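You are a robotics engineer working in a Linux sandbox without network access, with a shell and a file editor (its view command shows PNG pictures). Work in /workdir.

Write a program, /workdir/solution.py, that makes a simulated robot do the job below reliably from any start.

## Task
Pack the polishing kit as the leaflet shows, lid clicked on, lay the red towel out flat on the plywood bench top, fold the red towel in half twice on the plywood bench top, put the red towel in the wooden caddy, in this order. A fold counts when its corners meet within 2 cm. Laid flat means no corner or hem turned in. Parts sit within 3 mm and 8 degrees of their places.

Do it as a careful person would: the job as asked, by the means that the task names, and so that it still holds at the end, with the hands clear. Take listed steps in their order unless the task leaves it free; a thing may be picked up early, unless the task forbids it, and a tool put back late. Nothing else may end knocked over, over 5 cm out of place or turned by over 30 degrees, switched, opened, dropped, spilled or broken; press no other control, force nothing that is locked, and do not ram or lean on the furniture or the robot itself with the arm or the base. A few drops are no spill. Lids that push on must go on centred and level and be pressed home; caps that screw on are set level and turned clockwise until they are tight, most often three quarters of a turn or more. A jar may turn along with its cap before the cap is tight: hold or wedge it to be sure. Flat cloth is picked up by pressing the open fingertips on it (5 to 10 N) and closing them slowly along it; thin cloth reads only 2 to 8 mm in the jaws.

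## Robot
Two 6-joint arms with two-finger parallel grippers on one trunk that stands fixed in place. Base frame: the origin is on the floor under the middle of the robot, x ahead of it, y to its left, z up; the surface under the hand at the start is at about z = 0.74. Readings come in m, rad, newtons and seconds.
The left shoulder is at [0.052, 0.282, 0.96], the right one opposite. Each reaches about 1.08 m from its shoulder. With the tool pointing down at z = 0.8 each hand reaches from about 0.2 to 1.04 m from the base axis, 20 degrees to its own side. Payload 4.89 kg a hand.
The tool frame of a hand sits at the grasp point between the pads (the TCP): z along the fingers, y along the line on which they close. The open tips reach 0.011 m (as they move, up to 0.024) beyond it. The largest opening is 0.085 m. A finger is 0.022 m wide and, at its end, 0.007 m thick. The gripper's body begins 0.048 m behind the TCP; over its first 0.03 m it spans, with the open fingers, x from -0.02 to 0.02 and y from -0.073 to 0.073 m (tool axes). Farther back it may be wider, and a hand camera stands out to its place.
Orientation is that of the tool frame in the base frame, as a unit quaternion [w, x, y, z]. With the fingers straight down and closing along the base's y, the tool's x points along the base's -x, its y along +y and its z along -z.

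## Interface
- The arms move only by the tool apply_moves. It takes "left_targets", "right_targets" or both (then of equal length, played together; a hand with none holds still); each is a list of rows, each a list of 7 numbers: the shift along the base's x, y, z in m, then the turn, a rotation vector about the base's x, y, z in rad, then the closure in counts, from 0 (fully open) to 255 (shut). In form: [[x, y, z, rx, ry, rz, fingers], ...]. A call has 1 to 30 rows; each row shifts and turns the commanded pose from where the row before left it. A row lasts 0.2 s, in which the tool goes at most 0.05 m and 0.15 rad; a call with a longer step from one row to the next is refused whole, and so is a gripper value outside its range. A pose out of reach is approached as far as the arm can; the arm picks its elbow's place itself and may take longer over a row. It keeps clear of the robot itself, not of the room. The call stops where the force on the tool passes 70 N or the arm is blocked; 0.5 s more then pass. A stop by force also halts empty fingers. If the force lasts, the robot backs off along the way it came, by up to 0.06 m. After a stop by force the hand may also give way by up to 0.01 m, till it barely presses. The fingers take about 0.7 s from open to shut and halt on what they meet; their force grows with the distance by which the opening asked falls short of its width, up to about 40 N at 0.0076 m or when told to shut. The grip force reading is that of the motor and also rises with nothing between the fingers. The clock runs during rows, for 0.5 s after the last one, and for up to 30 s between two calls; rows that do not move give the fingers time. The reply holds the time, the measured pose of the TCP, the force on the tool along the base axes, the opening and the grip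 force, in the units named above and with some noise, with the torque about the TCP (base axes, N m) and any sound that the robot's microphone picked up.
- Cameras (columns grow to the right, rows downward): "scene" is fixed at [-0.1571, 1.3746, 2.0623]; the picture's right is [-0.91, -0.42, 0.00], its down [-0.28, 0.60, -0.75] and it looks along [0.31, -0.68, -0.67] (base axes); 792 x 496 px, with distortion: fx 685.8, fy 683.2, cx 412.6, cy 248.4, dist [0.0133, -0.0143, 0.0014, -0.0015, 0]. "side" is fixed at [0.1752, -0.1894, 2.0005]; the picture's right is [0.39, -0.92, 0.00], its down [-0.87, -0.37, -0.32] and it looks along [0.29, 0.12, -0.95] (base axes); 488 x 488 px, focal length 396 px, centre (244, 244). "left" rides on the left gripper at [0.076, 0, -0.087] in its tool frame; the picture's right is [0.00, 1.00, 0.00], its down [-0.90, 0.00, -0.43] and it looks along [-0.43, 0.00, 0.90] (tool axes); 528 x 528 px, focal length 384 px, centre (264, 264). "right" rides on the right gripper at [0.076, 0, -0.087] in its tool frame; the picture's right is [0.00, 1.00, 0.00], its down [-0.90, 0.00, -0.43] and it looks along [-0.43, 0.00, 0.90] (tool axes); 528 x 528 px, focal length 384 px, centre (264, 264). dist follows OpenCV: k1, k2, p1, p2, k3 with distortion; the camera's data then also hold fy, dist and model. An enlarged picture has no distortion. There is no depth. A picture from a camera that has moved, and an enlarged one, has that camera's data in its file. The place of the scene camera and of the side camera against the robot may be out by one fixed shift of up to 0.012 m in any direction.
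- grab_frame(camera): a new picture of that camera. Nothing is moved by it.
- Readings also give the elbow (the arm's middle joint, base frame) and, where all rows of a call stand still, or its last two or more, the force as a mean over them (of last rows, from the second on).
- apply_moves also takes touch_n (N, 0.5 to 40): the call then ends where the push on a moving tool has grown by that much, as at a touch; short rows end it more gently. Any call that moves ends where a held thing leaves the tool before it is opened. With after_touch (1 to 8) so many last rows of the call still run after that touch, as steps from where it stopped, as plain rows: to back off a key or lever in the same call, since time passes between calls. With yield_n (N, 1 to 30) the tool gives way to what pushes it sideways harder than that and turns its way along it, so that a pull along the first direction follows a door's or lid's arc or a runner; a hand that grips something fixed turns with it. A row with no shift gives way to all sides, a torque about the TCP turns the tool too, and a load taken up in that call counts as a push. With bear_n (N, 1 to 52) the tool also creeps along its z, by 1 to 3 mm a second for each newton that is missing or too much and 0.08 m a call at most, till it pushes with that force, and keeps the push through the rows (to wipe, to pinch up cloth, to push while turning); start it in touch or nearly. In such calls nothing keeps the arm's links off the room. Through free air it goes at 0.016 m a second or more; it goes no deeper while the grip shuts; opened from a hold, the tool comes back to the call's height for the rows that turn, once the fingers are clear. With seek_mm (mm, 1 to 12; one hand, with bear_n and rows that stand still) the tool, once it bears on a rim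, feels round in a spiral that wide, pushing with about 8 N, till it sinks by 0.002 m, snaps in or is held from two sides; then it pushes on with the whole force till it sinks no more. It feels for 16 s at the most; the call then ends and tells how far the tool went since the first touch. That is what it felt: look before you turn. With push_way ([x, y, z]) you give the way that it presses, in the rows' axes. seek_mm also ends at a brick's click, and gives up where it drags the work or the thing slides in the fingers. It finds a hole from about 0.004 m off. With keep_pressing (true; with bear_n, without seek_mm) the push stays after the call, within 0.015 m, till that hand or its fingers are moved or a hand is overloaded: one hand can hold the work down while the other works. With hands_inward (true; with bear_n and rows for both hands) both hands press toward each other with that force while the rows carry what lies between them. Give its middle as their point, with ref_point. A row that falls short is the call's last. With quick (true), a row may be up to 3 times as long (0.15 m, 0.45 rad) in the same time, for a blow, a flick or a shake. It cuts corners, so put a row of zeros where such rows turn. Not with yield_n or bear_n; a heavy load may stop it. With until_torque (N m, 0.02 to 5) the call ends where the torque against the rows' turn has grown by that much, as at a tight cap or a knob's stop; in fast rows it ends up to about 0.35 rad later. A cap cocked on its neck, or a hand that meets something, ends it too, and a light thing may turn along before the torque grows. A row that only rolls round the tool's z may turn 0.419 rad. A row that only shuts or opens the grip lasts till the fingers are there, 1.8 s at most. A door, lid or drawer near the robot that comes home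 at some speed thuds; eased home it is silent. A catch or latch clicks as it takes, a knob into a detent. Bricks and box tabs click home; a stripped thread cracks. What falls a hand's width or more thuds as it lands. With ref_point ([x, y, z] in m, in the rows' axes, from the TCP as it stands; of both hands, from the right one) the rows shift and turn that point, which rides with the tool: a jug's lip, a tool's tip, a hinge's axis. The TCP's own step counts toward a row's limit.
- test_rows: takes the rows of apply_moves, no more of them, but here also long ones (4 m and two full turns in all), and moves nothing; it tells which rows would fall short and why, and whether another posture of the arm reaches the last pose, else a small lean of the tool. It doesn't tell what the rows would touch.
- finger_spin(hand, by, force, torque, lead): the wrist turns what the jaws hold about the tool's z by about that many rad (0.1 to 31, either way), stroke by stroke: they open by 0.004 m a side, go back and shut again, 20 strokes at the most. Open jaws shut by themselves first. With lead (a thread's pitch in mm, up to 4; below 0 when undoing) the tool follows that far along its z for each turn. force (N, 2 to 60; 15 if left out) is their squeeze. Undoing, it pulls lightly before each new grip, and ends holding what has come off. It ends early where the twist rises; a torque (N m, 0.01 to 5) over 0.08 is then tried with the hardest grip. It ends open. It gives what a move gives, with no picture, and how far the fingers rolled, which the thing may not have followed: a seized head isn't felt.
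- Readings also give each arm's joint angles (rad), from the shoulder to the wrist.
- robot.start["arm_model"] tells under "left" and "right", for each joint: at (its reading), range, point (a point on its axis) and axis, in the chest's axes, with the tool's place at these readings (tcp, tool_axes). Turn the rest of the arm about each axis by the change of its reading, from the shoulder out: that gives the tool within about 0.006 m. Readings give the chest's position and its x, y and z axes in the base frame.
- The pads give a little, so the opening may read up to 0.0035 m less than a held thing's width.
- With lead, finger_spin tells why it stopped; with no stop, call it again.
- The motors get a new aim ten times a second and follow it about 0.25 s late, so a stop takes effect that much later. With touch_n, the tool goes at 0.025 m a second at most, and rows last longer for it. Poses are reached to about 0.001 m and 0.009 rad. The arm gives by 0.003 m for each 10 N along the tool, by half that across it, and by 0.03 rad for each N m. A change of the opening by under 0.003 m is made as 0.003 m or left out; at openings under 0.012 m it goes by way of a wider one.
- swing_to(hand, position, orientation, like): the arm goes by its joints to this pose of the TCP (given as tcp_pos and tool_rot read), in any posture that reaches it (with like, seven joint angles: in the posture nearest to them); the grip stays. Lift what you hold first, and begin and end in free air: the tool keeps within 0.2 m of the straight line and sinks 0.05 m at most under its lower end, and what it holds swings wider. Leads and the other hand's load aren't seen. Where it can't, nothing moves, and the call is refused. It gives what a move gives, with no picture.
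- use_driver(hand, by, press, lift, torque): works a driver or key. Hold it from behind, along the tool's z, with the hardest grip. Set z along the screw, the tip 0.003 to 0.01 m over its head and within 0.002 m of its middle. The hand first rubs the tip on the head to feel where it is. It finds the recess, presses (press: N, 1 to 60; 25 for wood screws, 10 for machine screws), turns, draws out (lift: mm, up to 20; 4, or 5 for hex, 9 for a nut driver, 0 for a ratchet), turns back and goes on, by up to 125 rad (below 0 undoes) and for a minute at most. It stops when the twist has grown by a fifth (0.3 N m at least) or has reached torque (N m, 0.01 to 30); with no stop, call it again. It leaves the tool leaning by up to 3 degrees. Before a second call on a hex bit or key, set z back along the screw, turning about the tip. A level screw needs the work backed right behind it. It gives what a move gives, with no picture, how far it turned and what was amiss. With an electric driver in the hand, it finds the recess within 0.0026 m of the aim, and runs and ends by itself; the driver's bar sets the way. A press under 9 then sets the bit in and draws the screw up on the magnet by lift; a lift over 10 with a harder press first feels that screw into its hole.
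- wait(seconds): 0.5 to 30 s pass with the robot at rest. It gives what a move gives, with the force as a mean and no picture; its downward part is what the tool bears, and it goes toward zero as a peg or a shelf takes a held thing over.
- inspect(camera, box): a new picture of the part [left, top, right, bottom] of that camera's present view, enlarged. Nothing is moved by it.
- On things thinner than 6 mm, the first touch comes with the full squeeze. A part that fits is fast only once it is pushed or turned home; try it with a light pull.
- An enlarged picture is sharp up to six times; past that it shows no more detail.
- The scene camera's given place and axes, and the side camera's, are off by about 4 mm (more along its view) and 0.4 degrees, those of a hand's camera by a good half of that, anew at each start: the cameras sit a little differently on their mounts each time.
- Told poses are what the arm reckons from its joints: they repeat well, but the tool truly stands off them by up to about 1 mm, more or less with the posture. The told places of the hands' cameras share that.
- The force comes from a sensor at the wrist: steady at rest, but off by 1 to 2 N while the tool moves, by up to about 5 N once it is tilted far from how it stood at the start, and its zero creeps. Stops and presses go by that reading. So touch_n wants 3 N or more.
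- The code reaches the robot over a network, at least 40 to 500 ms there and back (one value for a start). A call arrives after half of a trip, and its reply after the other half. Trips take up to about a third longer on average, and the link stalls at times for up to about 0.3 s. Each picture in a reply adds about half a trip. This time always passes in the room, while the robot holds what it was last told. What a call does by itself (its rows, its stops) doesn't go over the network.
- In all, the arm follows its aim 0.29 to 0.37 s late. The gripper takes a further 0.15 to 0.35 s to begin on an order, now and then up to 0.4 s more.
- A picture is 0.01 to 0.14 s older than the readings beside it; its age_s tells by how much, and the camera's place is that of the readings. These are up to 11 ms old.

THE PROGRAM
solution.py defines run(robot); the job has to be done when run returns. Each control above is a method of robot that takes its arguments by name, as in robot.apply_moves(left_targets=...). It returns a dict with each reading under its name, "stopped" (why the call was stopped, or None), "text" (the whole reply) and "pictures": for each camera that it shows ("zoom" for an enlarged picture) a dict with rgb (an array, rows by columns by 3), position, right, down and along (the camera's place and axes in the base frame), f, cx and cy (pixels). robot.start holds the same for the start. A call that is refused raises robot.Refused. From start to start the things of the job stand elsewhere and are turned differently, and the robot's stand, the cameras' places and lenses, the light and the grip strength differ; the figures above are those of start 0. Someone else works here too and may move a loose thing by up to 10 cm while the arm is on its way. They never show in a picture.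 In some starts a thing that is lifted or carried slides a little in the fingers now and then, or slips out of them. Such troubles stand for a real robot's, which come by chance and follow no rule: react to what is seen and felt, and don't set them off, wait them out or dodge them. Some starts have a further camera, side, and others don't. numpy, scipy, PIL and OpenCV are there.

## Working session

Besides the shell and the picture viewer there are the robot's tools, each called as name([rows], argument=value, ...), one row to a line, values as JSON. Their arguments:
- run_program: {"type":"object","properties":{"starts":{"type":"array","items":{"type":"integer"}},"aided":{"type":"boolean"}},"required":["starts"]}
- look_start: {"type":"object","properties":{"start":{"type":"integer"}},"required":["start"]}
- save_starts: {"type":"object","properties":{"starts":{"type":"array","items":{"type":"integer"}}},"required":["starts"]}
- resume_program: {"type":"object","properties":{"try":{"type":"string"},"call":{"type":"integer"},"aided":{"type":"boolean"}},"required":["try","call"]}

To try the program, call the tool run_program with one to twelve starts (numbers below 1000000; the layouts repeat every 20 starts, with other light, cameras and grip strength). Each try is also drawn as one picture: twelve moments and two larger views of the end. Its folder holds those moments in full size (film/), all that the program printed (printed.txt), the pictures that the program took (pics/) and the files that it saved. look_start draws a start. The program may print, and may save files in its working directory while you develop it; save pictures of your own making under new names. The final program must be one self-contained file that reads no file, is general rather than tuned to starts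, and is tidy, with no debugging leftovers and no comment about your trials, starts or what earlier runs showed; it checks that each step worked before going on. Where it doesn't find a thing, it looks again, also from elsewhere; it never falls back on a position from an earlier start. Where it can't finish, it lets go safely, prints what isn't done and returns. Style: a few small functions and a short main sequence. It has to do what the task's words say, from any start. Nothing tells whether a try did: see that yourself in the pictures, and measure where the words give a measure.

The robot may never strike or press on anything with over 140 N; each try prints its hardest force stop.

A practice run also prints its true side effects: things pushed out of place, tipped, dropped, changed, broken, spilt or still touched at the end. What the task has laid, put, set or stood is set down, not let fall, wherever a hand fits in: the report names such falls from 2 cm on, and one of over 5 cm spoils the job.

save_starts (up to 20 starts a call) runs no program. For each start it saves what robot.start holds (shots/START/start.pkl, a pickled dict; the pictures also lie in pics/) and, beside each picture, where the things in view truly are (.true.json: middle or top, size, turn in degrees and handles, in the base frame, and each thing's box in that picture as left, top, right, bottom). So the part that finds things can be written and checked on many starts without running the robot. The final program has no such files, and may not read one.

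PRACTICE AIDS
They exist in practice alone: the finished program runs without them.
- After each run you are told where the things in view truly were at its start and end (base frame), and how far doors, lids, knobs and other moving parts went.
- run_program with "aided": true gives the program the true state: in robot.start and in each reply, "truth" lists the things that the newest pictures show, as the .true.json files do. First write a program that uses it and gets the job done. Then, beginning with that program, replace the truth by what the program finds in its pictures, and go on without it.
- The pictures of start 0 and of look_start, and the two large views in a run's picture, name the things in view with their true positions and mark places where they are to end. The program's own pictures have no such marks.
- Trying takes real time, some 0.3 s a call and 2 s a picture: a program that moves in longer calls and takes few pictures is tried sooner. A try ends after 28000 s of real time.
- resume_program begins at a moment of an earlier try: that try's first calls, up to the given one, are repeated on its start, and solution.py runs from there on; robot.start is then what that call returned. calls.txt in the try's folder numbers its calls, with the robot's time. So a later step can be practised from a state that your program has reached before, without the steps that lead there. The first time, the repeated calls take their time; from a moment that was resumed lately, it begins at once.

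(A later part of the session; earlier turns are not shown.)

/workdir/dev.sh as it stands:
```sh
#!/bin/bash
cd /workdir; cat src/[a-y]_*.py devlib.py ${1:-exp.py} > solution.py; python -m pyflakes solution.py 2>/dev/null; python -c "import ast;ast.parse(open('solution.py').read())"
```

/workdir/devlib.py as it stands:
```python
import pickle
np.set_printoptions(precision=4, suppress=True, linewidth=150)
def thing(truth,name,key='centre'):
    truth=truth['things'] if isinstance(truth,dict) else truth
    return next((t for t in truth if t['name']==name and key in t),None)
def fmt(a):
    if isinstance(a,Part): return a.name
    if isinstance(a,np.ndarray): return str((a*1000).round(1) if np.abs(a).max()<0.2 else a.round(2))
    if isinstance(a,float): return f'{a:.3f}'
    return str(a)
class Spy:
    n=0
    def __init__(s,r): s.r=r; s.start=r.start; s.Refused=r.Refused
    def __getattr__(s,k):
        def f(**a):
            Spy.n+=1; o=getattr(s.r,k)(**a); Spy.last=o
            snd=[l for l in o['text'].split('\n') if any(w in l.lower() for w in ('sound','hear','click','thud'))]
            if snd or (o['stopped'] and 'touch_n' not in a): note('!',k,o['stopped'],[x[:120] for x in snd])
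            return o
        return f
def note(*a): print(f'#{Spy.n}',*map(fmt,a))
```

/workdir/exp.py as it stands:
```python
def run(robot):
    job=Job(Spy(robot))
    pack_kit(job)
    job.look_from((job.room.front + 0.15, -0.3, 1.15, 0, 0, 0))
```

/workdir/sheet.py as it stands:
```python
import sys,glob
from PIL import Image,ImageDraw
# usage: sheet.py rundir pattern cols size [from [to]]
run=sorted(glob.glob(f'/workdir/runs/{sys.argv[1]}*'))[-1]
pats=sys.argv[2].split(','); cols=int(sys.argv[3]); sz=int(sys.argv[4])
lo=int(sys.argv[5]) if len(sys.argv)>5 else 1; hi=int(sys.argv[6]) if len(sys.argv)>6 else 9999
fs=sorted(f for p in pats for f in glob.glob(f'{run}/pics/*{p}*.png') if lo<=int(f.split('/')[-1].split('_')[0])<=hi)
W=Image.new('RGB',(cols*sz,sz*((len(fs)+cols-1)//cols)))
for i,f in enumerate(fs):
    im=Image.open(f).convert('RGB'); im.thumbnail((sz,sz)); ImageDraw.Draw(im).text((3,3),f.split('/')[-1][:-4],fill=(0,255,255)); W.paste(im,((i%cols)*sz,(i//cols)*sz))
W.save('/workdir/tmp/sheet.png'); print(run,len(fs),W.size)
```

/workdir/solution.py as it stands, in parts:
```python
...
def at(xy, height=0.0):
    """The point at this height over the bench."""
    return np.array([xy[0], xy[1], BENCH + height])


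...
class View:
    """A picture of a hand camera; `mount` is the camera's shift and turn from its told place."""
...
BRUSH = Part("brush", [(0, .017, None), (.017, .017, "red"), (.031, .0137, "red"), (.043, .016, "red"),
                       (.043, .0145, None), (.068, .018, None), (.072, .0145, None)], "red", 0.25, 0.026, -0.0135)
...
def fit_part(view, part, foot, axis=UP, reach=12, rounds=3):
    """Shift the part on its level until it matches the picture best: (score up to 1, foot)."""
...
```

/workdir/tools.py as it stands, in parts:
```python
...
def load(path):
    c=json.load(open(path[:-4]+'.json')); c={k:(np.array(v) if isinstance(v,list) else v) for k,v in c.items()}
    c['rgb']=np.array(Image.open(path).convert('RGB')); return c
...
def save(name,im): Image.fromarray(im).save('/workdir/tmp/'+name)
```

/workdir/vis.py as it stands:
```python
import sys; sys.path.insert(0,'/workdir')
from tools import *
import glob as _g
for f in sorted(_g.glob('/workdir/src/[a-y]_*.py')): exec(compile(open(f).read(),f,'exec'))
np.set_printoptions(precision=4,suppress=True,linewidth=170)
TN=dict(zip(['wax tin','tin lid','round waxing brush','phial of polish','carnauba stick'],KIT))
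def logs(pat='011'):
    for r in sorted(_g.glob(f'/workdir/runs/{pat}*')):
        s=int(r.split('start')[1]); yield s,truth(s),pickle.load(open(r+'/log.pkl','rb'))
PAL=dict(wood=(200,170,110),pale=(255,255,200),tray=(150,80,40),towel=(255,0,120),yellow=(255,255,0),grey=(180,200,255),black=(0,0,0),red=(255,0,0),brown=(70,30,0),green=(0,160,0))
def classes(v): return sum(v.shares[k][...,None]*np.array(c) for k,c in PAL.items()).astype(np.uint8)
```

run_program(starts=[1,14,7,8], aided=true)

```text
start 1: the program crashed; ended at 32 s after 14 calls; force stops 0; side effects: kit tin is still touched; picture: runs/012_start1/film.png
truly, at the start (base frame, m): wooden caddy middle [0.749, -0.358, 0.755], turned -2.0 degrees; wax tin middle [0.777, -0.127, 0.755], turned -88.0 degrees; round waxing brush middle [0.739, -0.043, 0.776], turned 24.0 degrees; phial of polish middle [0.561, -0.261, 0.776], turned -47.0 degrees; carnauba stick middle [0.521, -0.15, 0.765], turned 50.0 degrees; tin lid middle [0.668, -0.132, 0.745], turned -139.0 degrees; red towel middle [0.634, 0.195, 0.744], its own corners [[0.594, 0.167, 0.742], [0.493, 0.013, 0.741], [0.634, 0.237, 0.742], [0.787, 0.369, 0.741]], 68% lying open; plywood bench top top [0.79, -0.035, 0.74], turned -90.0 degrees; wooden caddy top [0.748, -0.395, 0.745], turned -2.0 degrees
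truly, at the end (base frame, m): wooden caddy middle [0.749, -0.358, 0.755], turned -2.0 degrees; wax tin middle [0.79, -0.064, 0.755], turned -83.0 degrees; round waxing brush middle [0.739, -0.043, 0.776], turned 24.0 degrees; phial of polish middle [0.561, -0.261, 0.776], turned -47.0 degrees; carnauba stick middle [0.521, -0.15, 0.765], turned 50.0 degrees; tin lid middle [0.668, -0.132, 0.745], turned -139.0 degrees; red towel middle [0.634, 0.195, 0.744], its own corners [[0.594, 0.167, 0.742], [0.493, 0.013, 0.741], [0.634, 0.237, 0.742], [0.787, 0.369, 0.741]], 68% lying open; plywood bench top top [0.79, -0.035, 0.74], turned -90.0 degrees; wooden caddy top [0.748, -0.395, 0.745], turned -2.0 degrees; leaflet middle [1.002, -0.187, 0.873], turned -87.0 degrees
Traceback (most recent call last):
  File "solution.py", line 634, in run
    pack_kit(job)
    ~~~~~~~~^^^^^
  File "solution.py", line 605, in pack_kit
    angles = take_part(job, part)
  File "solution.py", line 542, in take_part
    raise Trouble(f"the way down to the {part.name} is blocked")
<run_path>.Trouble: the way down to the wax tin is blocked

start 14: the program crashed; ended at 198 s after 92 calls; force stops 0; side effects: none; picture: runs/012_start14/film.png
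truly, at the start (base frame, m): wooden caddy middle [0.575, -0.339, 0.755], turned -116.0 degrees; wax tin middle [0.695, -0.104, 0.755], turned 71.0 degrees; round waxing brush middle [0.612, 0.009, 0.776], turned -165.0 degrees; phial of polish middle [0.433, -0.056, 0.776], turned 111.0 degrees; carnauba stick middle [0.387, 0.111, 0.765], turned 179.0 degrees; tin lid middle [0.568, -0.09, 0.745], turned -49.0 degrees; red towel middle [0.577, 0.262, 0.744], its own corners [[0.532, 0.242, 0.742], [0.403, 0.112, 0.741], [0.586, 0.303, 0.742], [0.761, 0.402, 0.741]], 68% lying open; plywood bench top top [0.69, 0.015, 0.74], turned -90.0 degrees; wooden caddy top [0.542, -0.323, 0.745], turned -116.0 degrees
truly, at the end (base frame, m): wooden caddy middle [0.575, -0.339, 0.755], turned -116.0 degrees; wax tin middle [0.71, -0.32, 0.767], turned 70.0 degrees; round waxing brush middle [0.445, -0.096, 0.757], turned 148.0 degrees; phial of polish middle [0.433, -0.055, 0.776], turned 111.0 degrees; carnauba stick middle [0.387, 0.111, 0.765], turned 179.0 degrees; tin lid middle [0.71, -0.32, 0.779], turned -46.0 degrees; red towel middle [0.577, 0.262, 0.744], its own corners [[0.532, 0.242, 0.742], [0.403, 0.112, 0.741], [0.586, 0.303, 0.742], [0.761, 0.402, 0.741]], 68% lying open; plywood bench top top [0.69, 0.015, 0.74], turned -90.0 degrees; wooden caddy top [0.542, -0.323, 0.745], turned -116.0 degrees
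#24 seat wax tin 0.75070304 [ 2.1 -1.6]
#29 down wax tin [-0.1 -0.1  2.5] [0.3 0.5 0.5]
#40 seat tin lid 0.93633497 [ 0.2 -0.7]
#42 down tin lid [-0.4  0.4 -0.6] [ 0.   0.3 -0.6]
#46 touch tin lid [0.5 0.4 2.1] [-0.1  0.1  0.4]
#47 ! apply_moves None ['heard: snap']
#47 press tin lid [ 2.5  1.1 -1.7] time: 103.4
left_tcp_pos: [0.3594, 0.4593, 1.0496]
left_tool_rot: [0.0, 0.0, 1.0, -0.001]
left_force: [0.2, -0.5, -0.2]
left_mean force: [0.2, -0.23, -0.15]
left_torque: [0.08, 0.03, -0.01]
left_grip_width: 0.0852
left_grip_force: 0.1
left_joint angles: [-0.588, -0.541, 0.0, 2.196, 1.653, 1.571, -0.
#48 ! apply_moves stopped in row 3 (right hand): the held thing left the tool; the commanded pose is now the measured one []
#81 ! apply_moves stopped in row 8 (right hand): the held thing left the tool; the commanded pose is now the measured one []
#82 seat brush 0.46171805 [1.1 0.3]
Traceback (most recent call last):
  File "solution.py", line 634, in run
    pack_kit(job)
    ~~~~~~~~^^^^^
  File "solution.py", line 606, in pack_kit
    seat_part(job, part, angles)
    ~~~~~~~~~^^^^^^^^^^^^^^^^^^^
  File "solution.py", line 573, in seat_part
    seat = sight_seat(job, part, angles)
  File "solution.py", line 567, in sight_seat
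    survey(job)
    ~~~~~~^^^^^
  File "solution.py", line 477, in survey
    raise Trouble("cannot see the " + ("caddy" if room.caddy is None else
<run_path>.Trouble: cannot see the brush

start 7: the program crashed; ended at 36 s after 20 calls; force stops 0; side effects: none; picture: runs/012_start7/film.png
truly, at the start (base frame, m): wooden caddy middle [0.691, -0.268, 0.755], turned -91.0 degrees; wax tin middle [0.771, -0.011, 0.755], turned 172.0 degrees; round waxing brush middle [0.864, -0.079, 0.776], turned -67.0 degrees; phial of polish middle [0.599, -0.038, 0.776], turned 176.0 degrees; carnauba stick middle [0.666, -0.061, 0.765], turned 42.0 degrees; tin lid middle [0.766, -0.098, 0.745], turned 88.0 degrees; red towel middle [0.695, 0.205, 0.744], its own corners [[0.652, 0.18, 0.742], [0.539, 0.035, 0.741], [0.698, 0.247, 0.742], [0.861, 0.366, 0.741]], 68% lying open; plywood bench top top [0.84, 0.015, 0.74], turned -90.0 degrees; wooden caddy top [0.655, -0.268, 0.745], turned -91.0 degrees
truly, at the end (base frame, m): wooden caddy middle [0.691, -0.268, 0.755], turned -91.0 degrees; wax tin middle [0.771, -0.011, 0.755], turned 176.0 degrees; round waxing brush middle [0.864, -0.079, 0.776], turned -67.0 degrees; phial of polish middle [0.599, -0.038, 0.776], turned 176.0 degrees; carnauba stick middle [0.666, -0.061, 0.765], turned 42.0 degrees; tin lid middle [0.766, -0.098, 0.745], turned 88.0 degrees; red towel middle [0.695, 0.205, 0.744], its own corners [[0.652, 0.18, 0.742], [0.539, 0.035, 0.741], [0.698, 0.247, 0.742], [0.861, 0.366, 0.741]], 68% lying open; plywood bench top top [0.84, 0.015, 0.74], turned -90.0 degrees; wooden caddy top [0.655, -0.268, 0.745], turned -91.0 degrees; leaflet middle [1.058, -0.077, 0.873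], turned -92.0 degrees
#20 ! apply_moves stopped in row 5 (right hand): the held thing left the tool; the commanded pose is now the measured one []
Traceback (most recent call last):
  File "solution.py", line 634, in run
    pack_kit(job)
    ~~~~~~~~^^^^^
  File "solution.py", line 605, in pack_kit
    angles = take_part(job, part)
  File "solution.py", line 547, in take_part
    raise Trouble(f"the {part.name} is not in the hand")
<run_path>.Trouble: the wax tin is not in the hand

start 8: the program crashed; ended at 215 s after 103 calls; force stops 0; side effects: none; picture: runs/012_start8/film.png
truly, at the start (base frame, m): wooden caddy middle [0.721, -0.292, 0.755], turned 104.0 degrees; wax tin middle [0.878, -0.03, 0.755], turned -172.0 degrees; round waxing brush middle [0.534, -0.042, 0.776], turned -161.0 degrees; phial of polish middle [0.717, 0.006, 0.776], turned 72.0 degrees; carnauba stick middle [0.634, -0.023, 0.765], turned -69.0 degrees; tin lid middle [0.731, -0.092, 0.745], turned 98.0 degrees; red towel middle [0.719, 0.257, 0.744], its own corners [[0.676, 0.234, 0.742], [0.555, 0.095, 0.741], [0.725, 0.299, 0.742], [0.893, 0.409, 0.741]], 67% lying open; plywood bench top top [0.84, 0.015, 0.74], turned -90.0 degrees; wooden caddy top [0.757, -0.283, 0.745], turned 104.0 degrees
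truly, at the end (base frame, m): wooden caddy middle [0.721, -0.292, 0.755], turned 104.0 degrees; wax tin middle [0.631, -0.393, 0.767], turned 153.0 degrees; round waxing brush middle [0.615, -0.332, 0.788], turned 141.0 degrees; phial of polish middle [0.717, 0.006, 0.776], turned 72.0 degrees; carnauba stick middle [0.634, -0.023, 0.765], turned -69.0 degrees; tin lid middle [0.631, -0.393, 0.779], turned 98.0 degrees; red towel middle [0.719, 0.257, 0.744], its own corners [[0.676, 0.234, 0.742], [0.555, 0.095, 0.741], [0.725, 0.299, 0.742], [0.893, 0.409, 0.741]], 67% lying open; plywood bench top top [0.84, 0.015, 0.74], turned -90.0 degrees; wooden caddy top [0.757, -0.283, 0.745], turned 104.0 degrees; leaflet middle [1.041, -0.075, 0.873], turned -95.0 degrees
#23 seat wax tin 0.7484705 [-1.1 -0.4]
#28 down wax tin [ 0.  -0.2  0.1] [-0.3 -0.7  2.3]
#39 seat tin lid 0.8654751 [-0.2  0.3]
#42 down tin lid [-0.2  0.2  2.5] [-0.4 -0.3  3. ]
#46 touch tin lid [0.6 0.2 3.8] [-0.3 -0.2  2.4]
#47 ! apply_moves None ['heard: snap']
#47 press tin lid [1.2 0.4 2.1] time: 100.0
left_tcp_pos: [0.3592, 0.46, 1.0497]
left_tool_rot: [0.0, 0.0, 1.0, 0.0]
left_force: [0.0, 0.1, 0.0]
left_mean force: [0.07, 0.26, -0.1]
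left_torque: [0.0, 0.01, 0.01]
left_grip_width: 0.0851
left_grip_force: 0.0
left_joint angles: [-0.59, -0.543, 0.0, 2.196, 1.653, 1.571, -0.59]
left_el
#90 seat brush 0.7867668 [ 1.6 -0.3]
#94 down brush [ 0.4 -0.8 -2.2] [ 0.  -0.7  0.3]
Traceback (most recent call last):
  File "solution.py", line 634, in run
    pack_kit(job)
    ~~~~~~~~^^^^^
  File "solution.py", line 605, in pack_kit
    angles = take_part(job, part)
  File "solution.py", line 542, in take_part
    raise Trouble(f"the way down to the {part.name} is blocked")
<run_path>.Trouble: the way down to the phial is blocked
```

```bash
cd /workdir && python sheet.py 012_start8 right 8 240 40 200; cp tmp/sheet.png tmp/a.png; python sheet.py 012_start14 right 8 240 72 200; python -c "
from PIL import Image
a=Image.open('tmp/a.png');b=Image.open('tmp/sheet.png');W=Image.new('RGB',(a.width,a.height+b.height));W.paste(a,(0,0));W.paste(b,(0,a.height));W.save('tmp/sheet.png')"; tail -12 runs/012_start8/calls.txt; cat runs/012_start1/calls.txt
```

```text
/workdir/runs/012_start8 20 (1920, 720)
/workdir/runs/012_start14 15 (1920, 480)
92 192.1 s apply_moves
93 193.4 s apply_moves
94 197.3 s apply_moves
95 199.1 s apply_moves
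96 201.0 s apply_moves
97 205.2 s apply_moves
98 205.5 s grab_frame
99 207.7 s apply_moves
100 211.0 s apply_moves
101 212.3 s apply_moves
102 213.7 s apply_moves
103 215.1 s apply_moves
1 3.4 s apply_moves
2 3.7 s grab_frame
3 6.3 s apply_moves
4 6.6 s grab_frame
5 11.5 s apply_moves
6 11.8 s grab_frame
7 18.4 s apply_moves
8 18.8 s grab_frame
9 23.2 s apply_moves
10 23.6 s grab_frame
11 26.3 s apply_moves
12 26.6 s grab_frame
13 28.8 s apply_moves
14 32.3 s apply_moves
```

View /workdir/tmp/sheet.png

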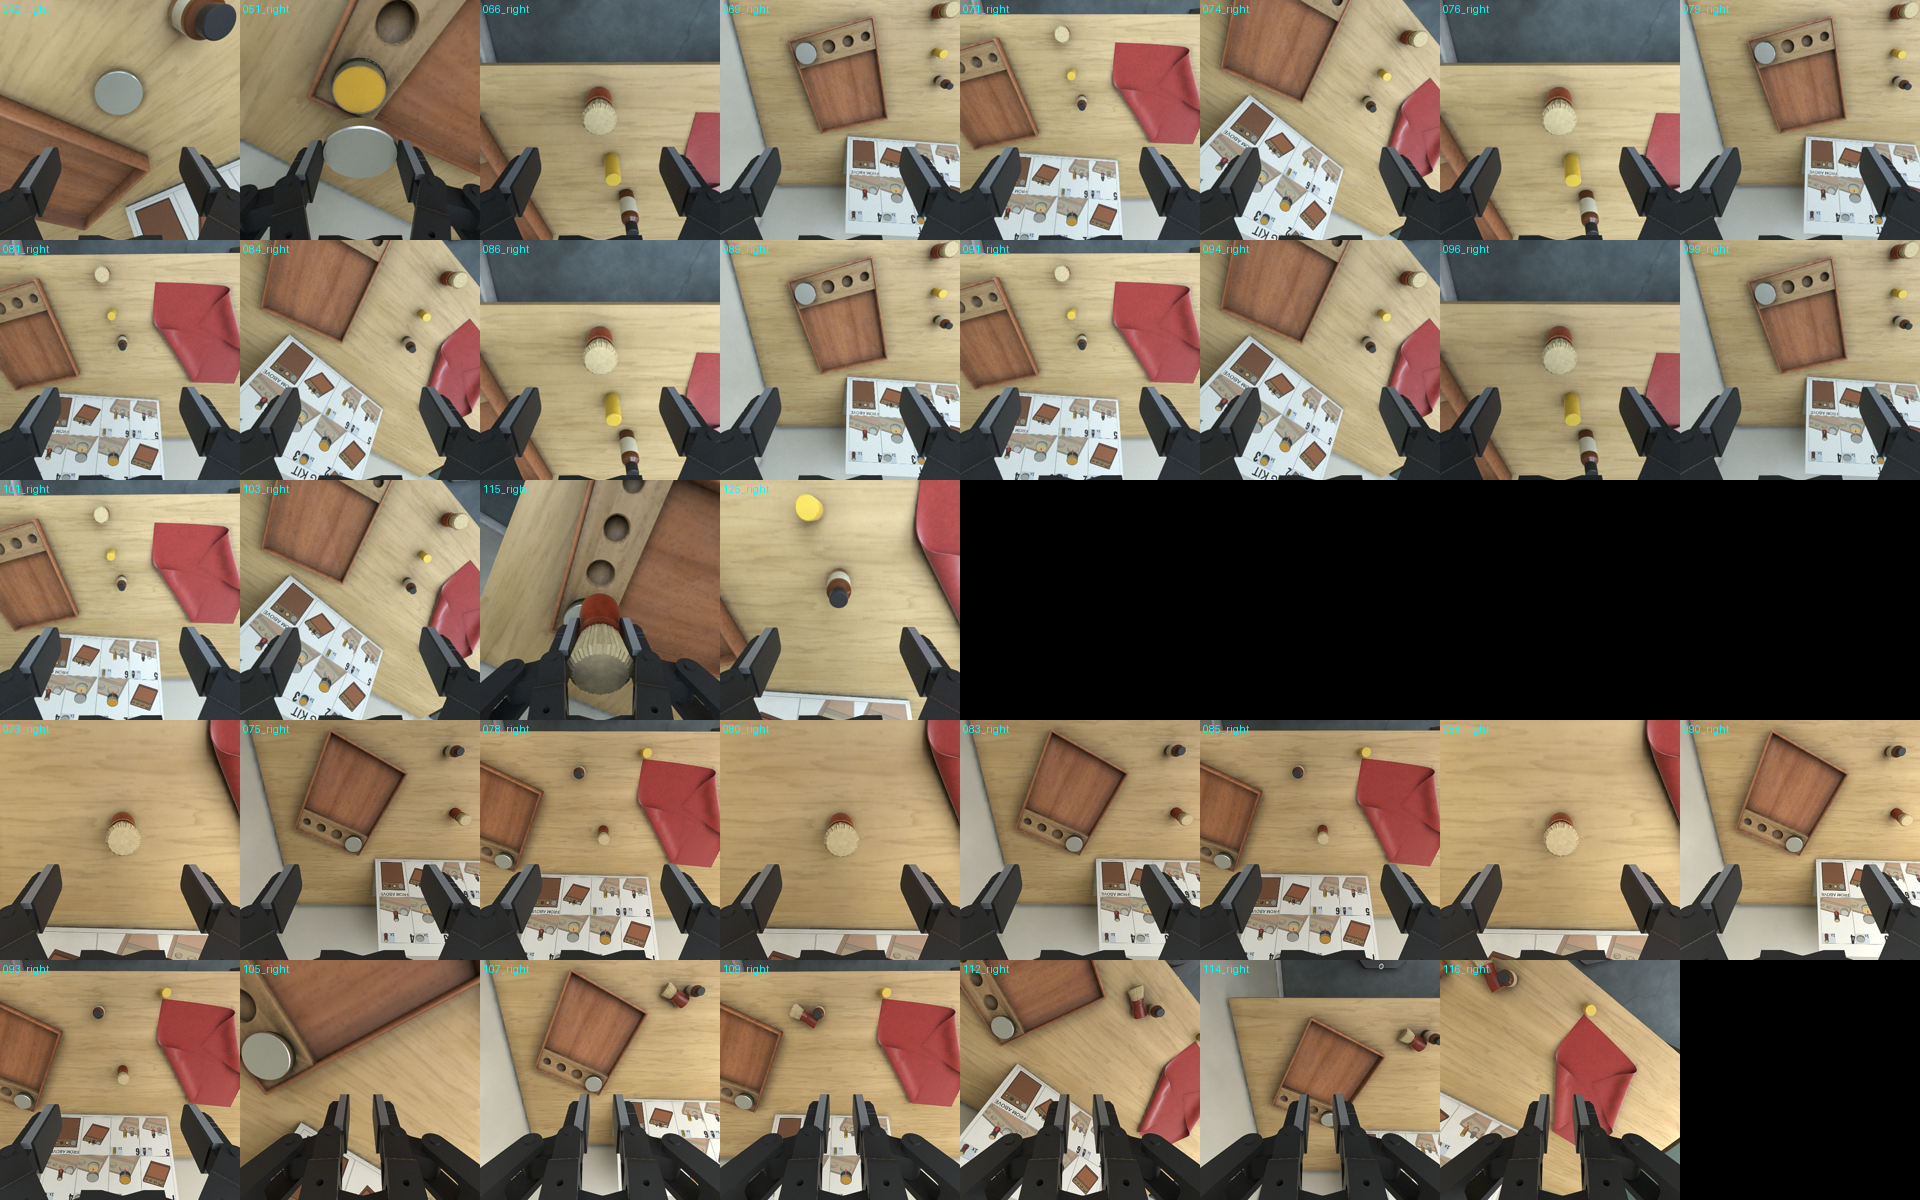

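```bash
cd /workdir
cat > tmp/t6.py <<'E'
from vis import *
ims=[]
for f,xy in [('012_start8/pics/066',(.534,-.042)),('012_start14/pics/073',(.612,.009)),('012_start8/pics/115',None),('012_start14/pics/107',None),('012_start8/pics/051',None)]:
    c=load(f'runs/{f}_right.png'); v=View(c); ims.append(np.vstack([c['rgb'][:440,64:464],classes(v)[:440,64:464]]))
    if xy: print(fit_part(v,BRUSH,at(xy)))
save('s.png',np.hstack(ims))
E
./py tmp/t6.py; ls runs/012_start14 runs/012_start14/pics | head -30; cat runs/012_start14/pics/107_right.json
```

```text
(np.float32(0.26178083), array([ 0.5366, -0.0412,  0.74  ]))
(np.float32(0.17125529), array([0.6135, 0.0096, 0.74  ]))
runs/012_start14:
calls.txt
film
film.png
pics
printed.txt
solution.py

runs/012_start14/pics:
000_left.json
000_left.png
000_right.json
000_right.png
000_scene.json
000_scene.png
000_side.json
000_side.png
002_right.json
002_right.png
005_right.json
005_right.png
007_right.json
007_right.png
010_right.json
010_right.png
013_right.json
013_right.png
015_right.json
015_right.png
018_right.json
{"position": [0.4222, -0.3013, 1.2826], "right": [-0.0014, 1.0, 0.0016], "down": [0.8795, 0.0005, 0.4759], "along": [0.4759, 0.0021, -0.8795], "f": 384.5, "cx": 264.0, "cy": 264.0, "age_s": 0.035}
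```

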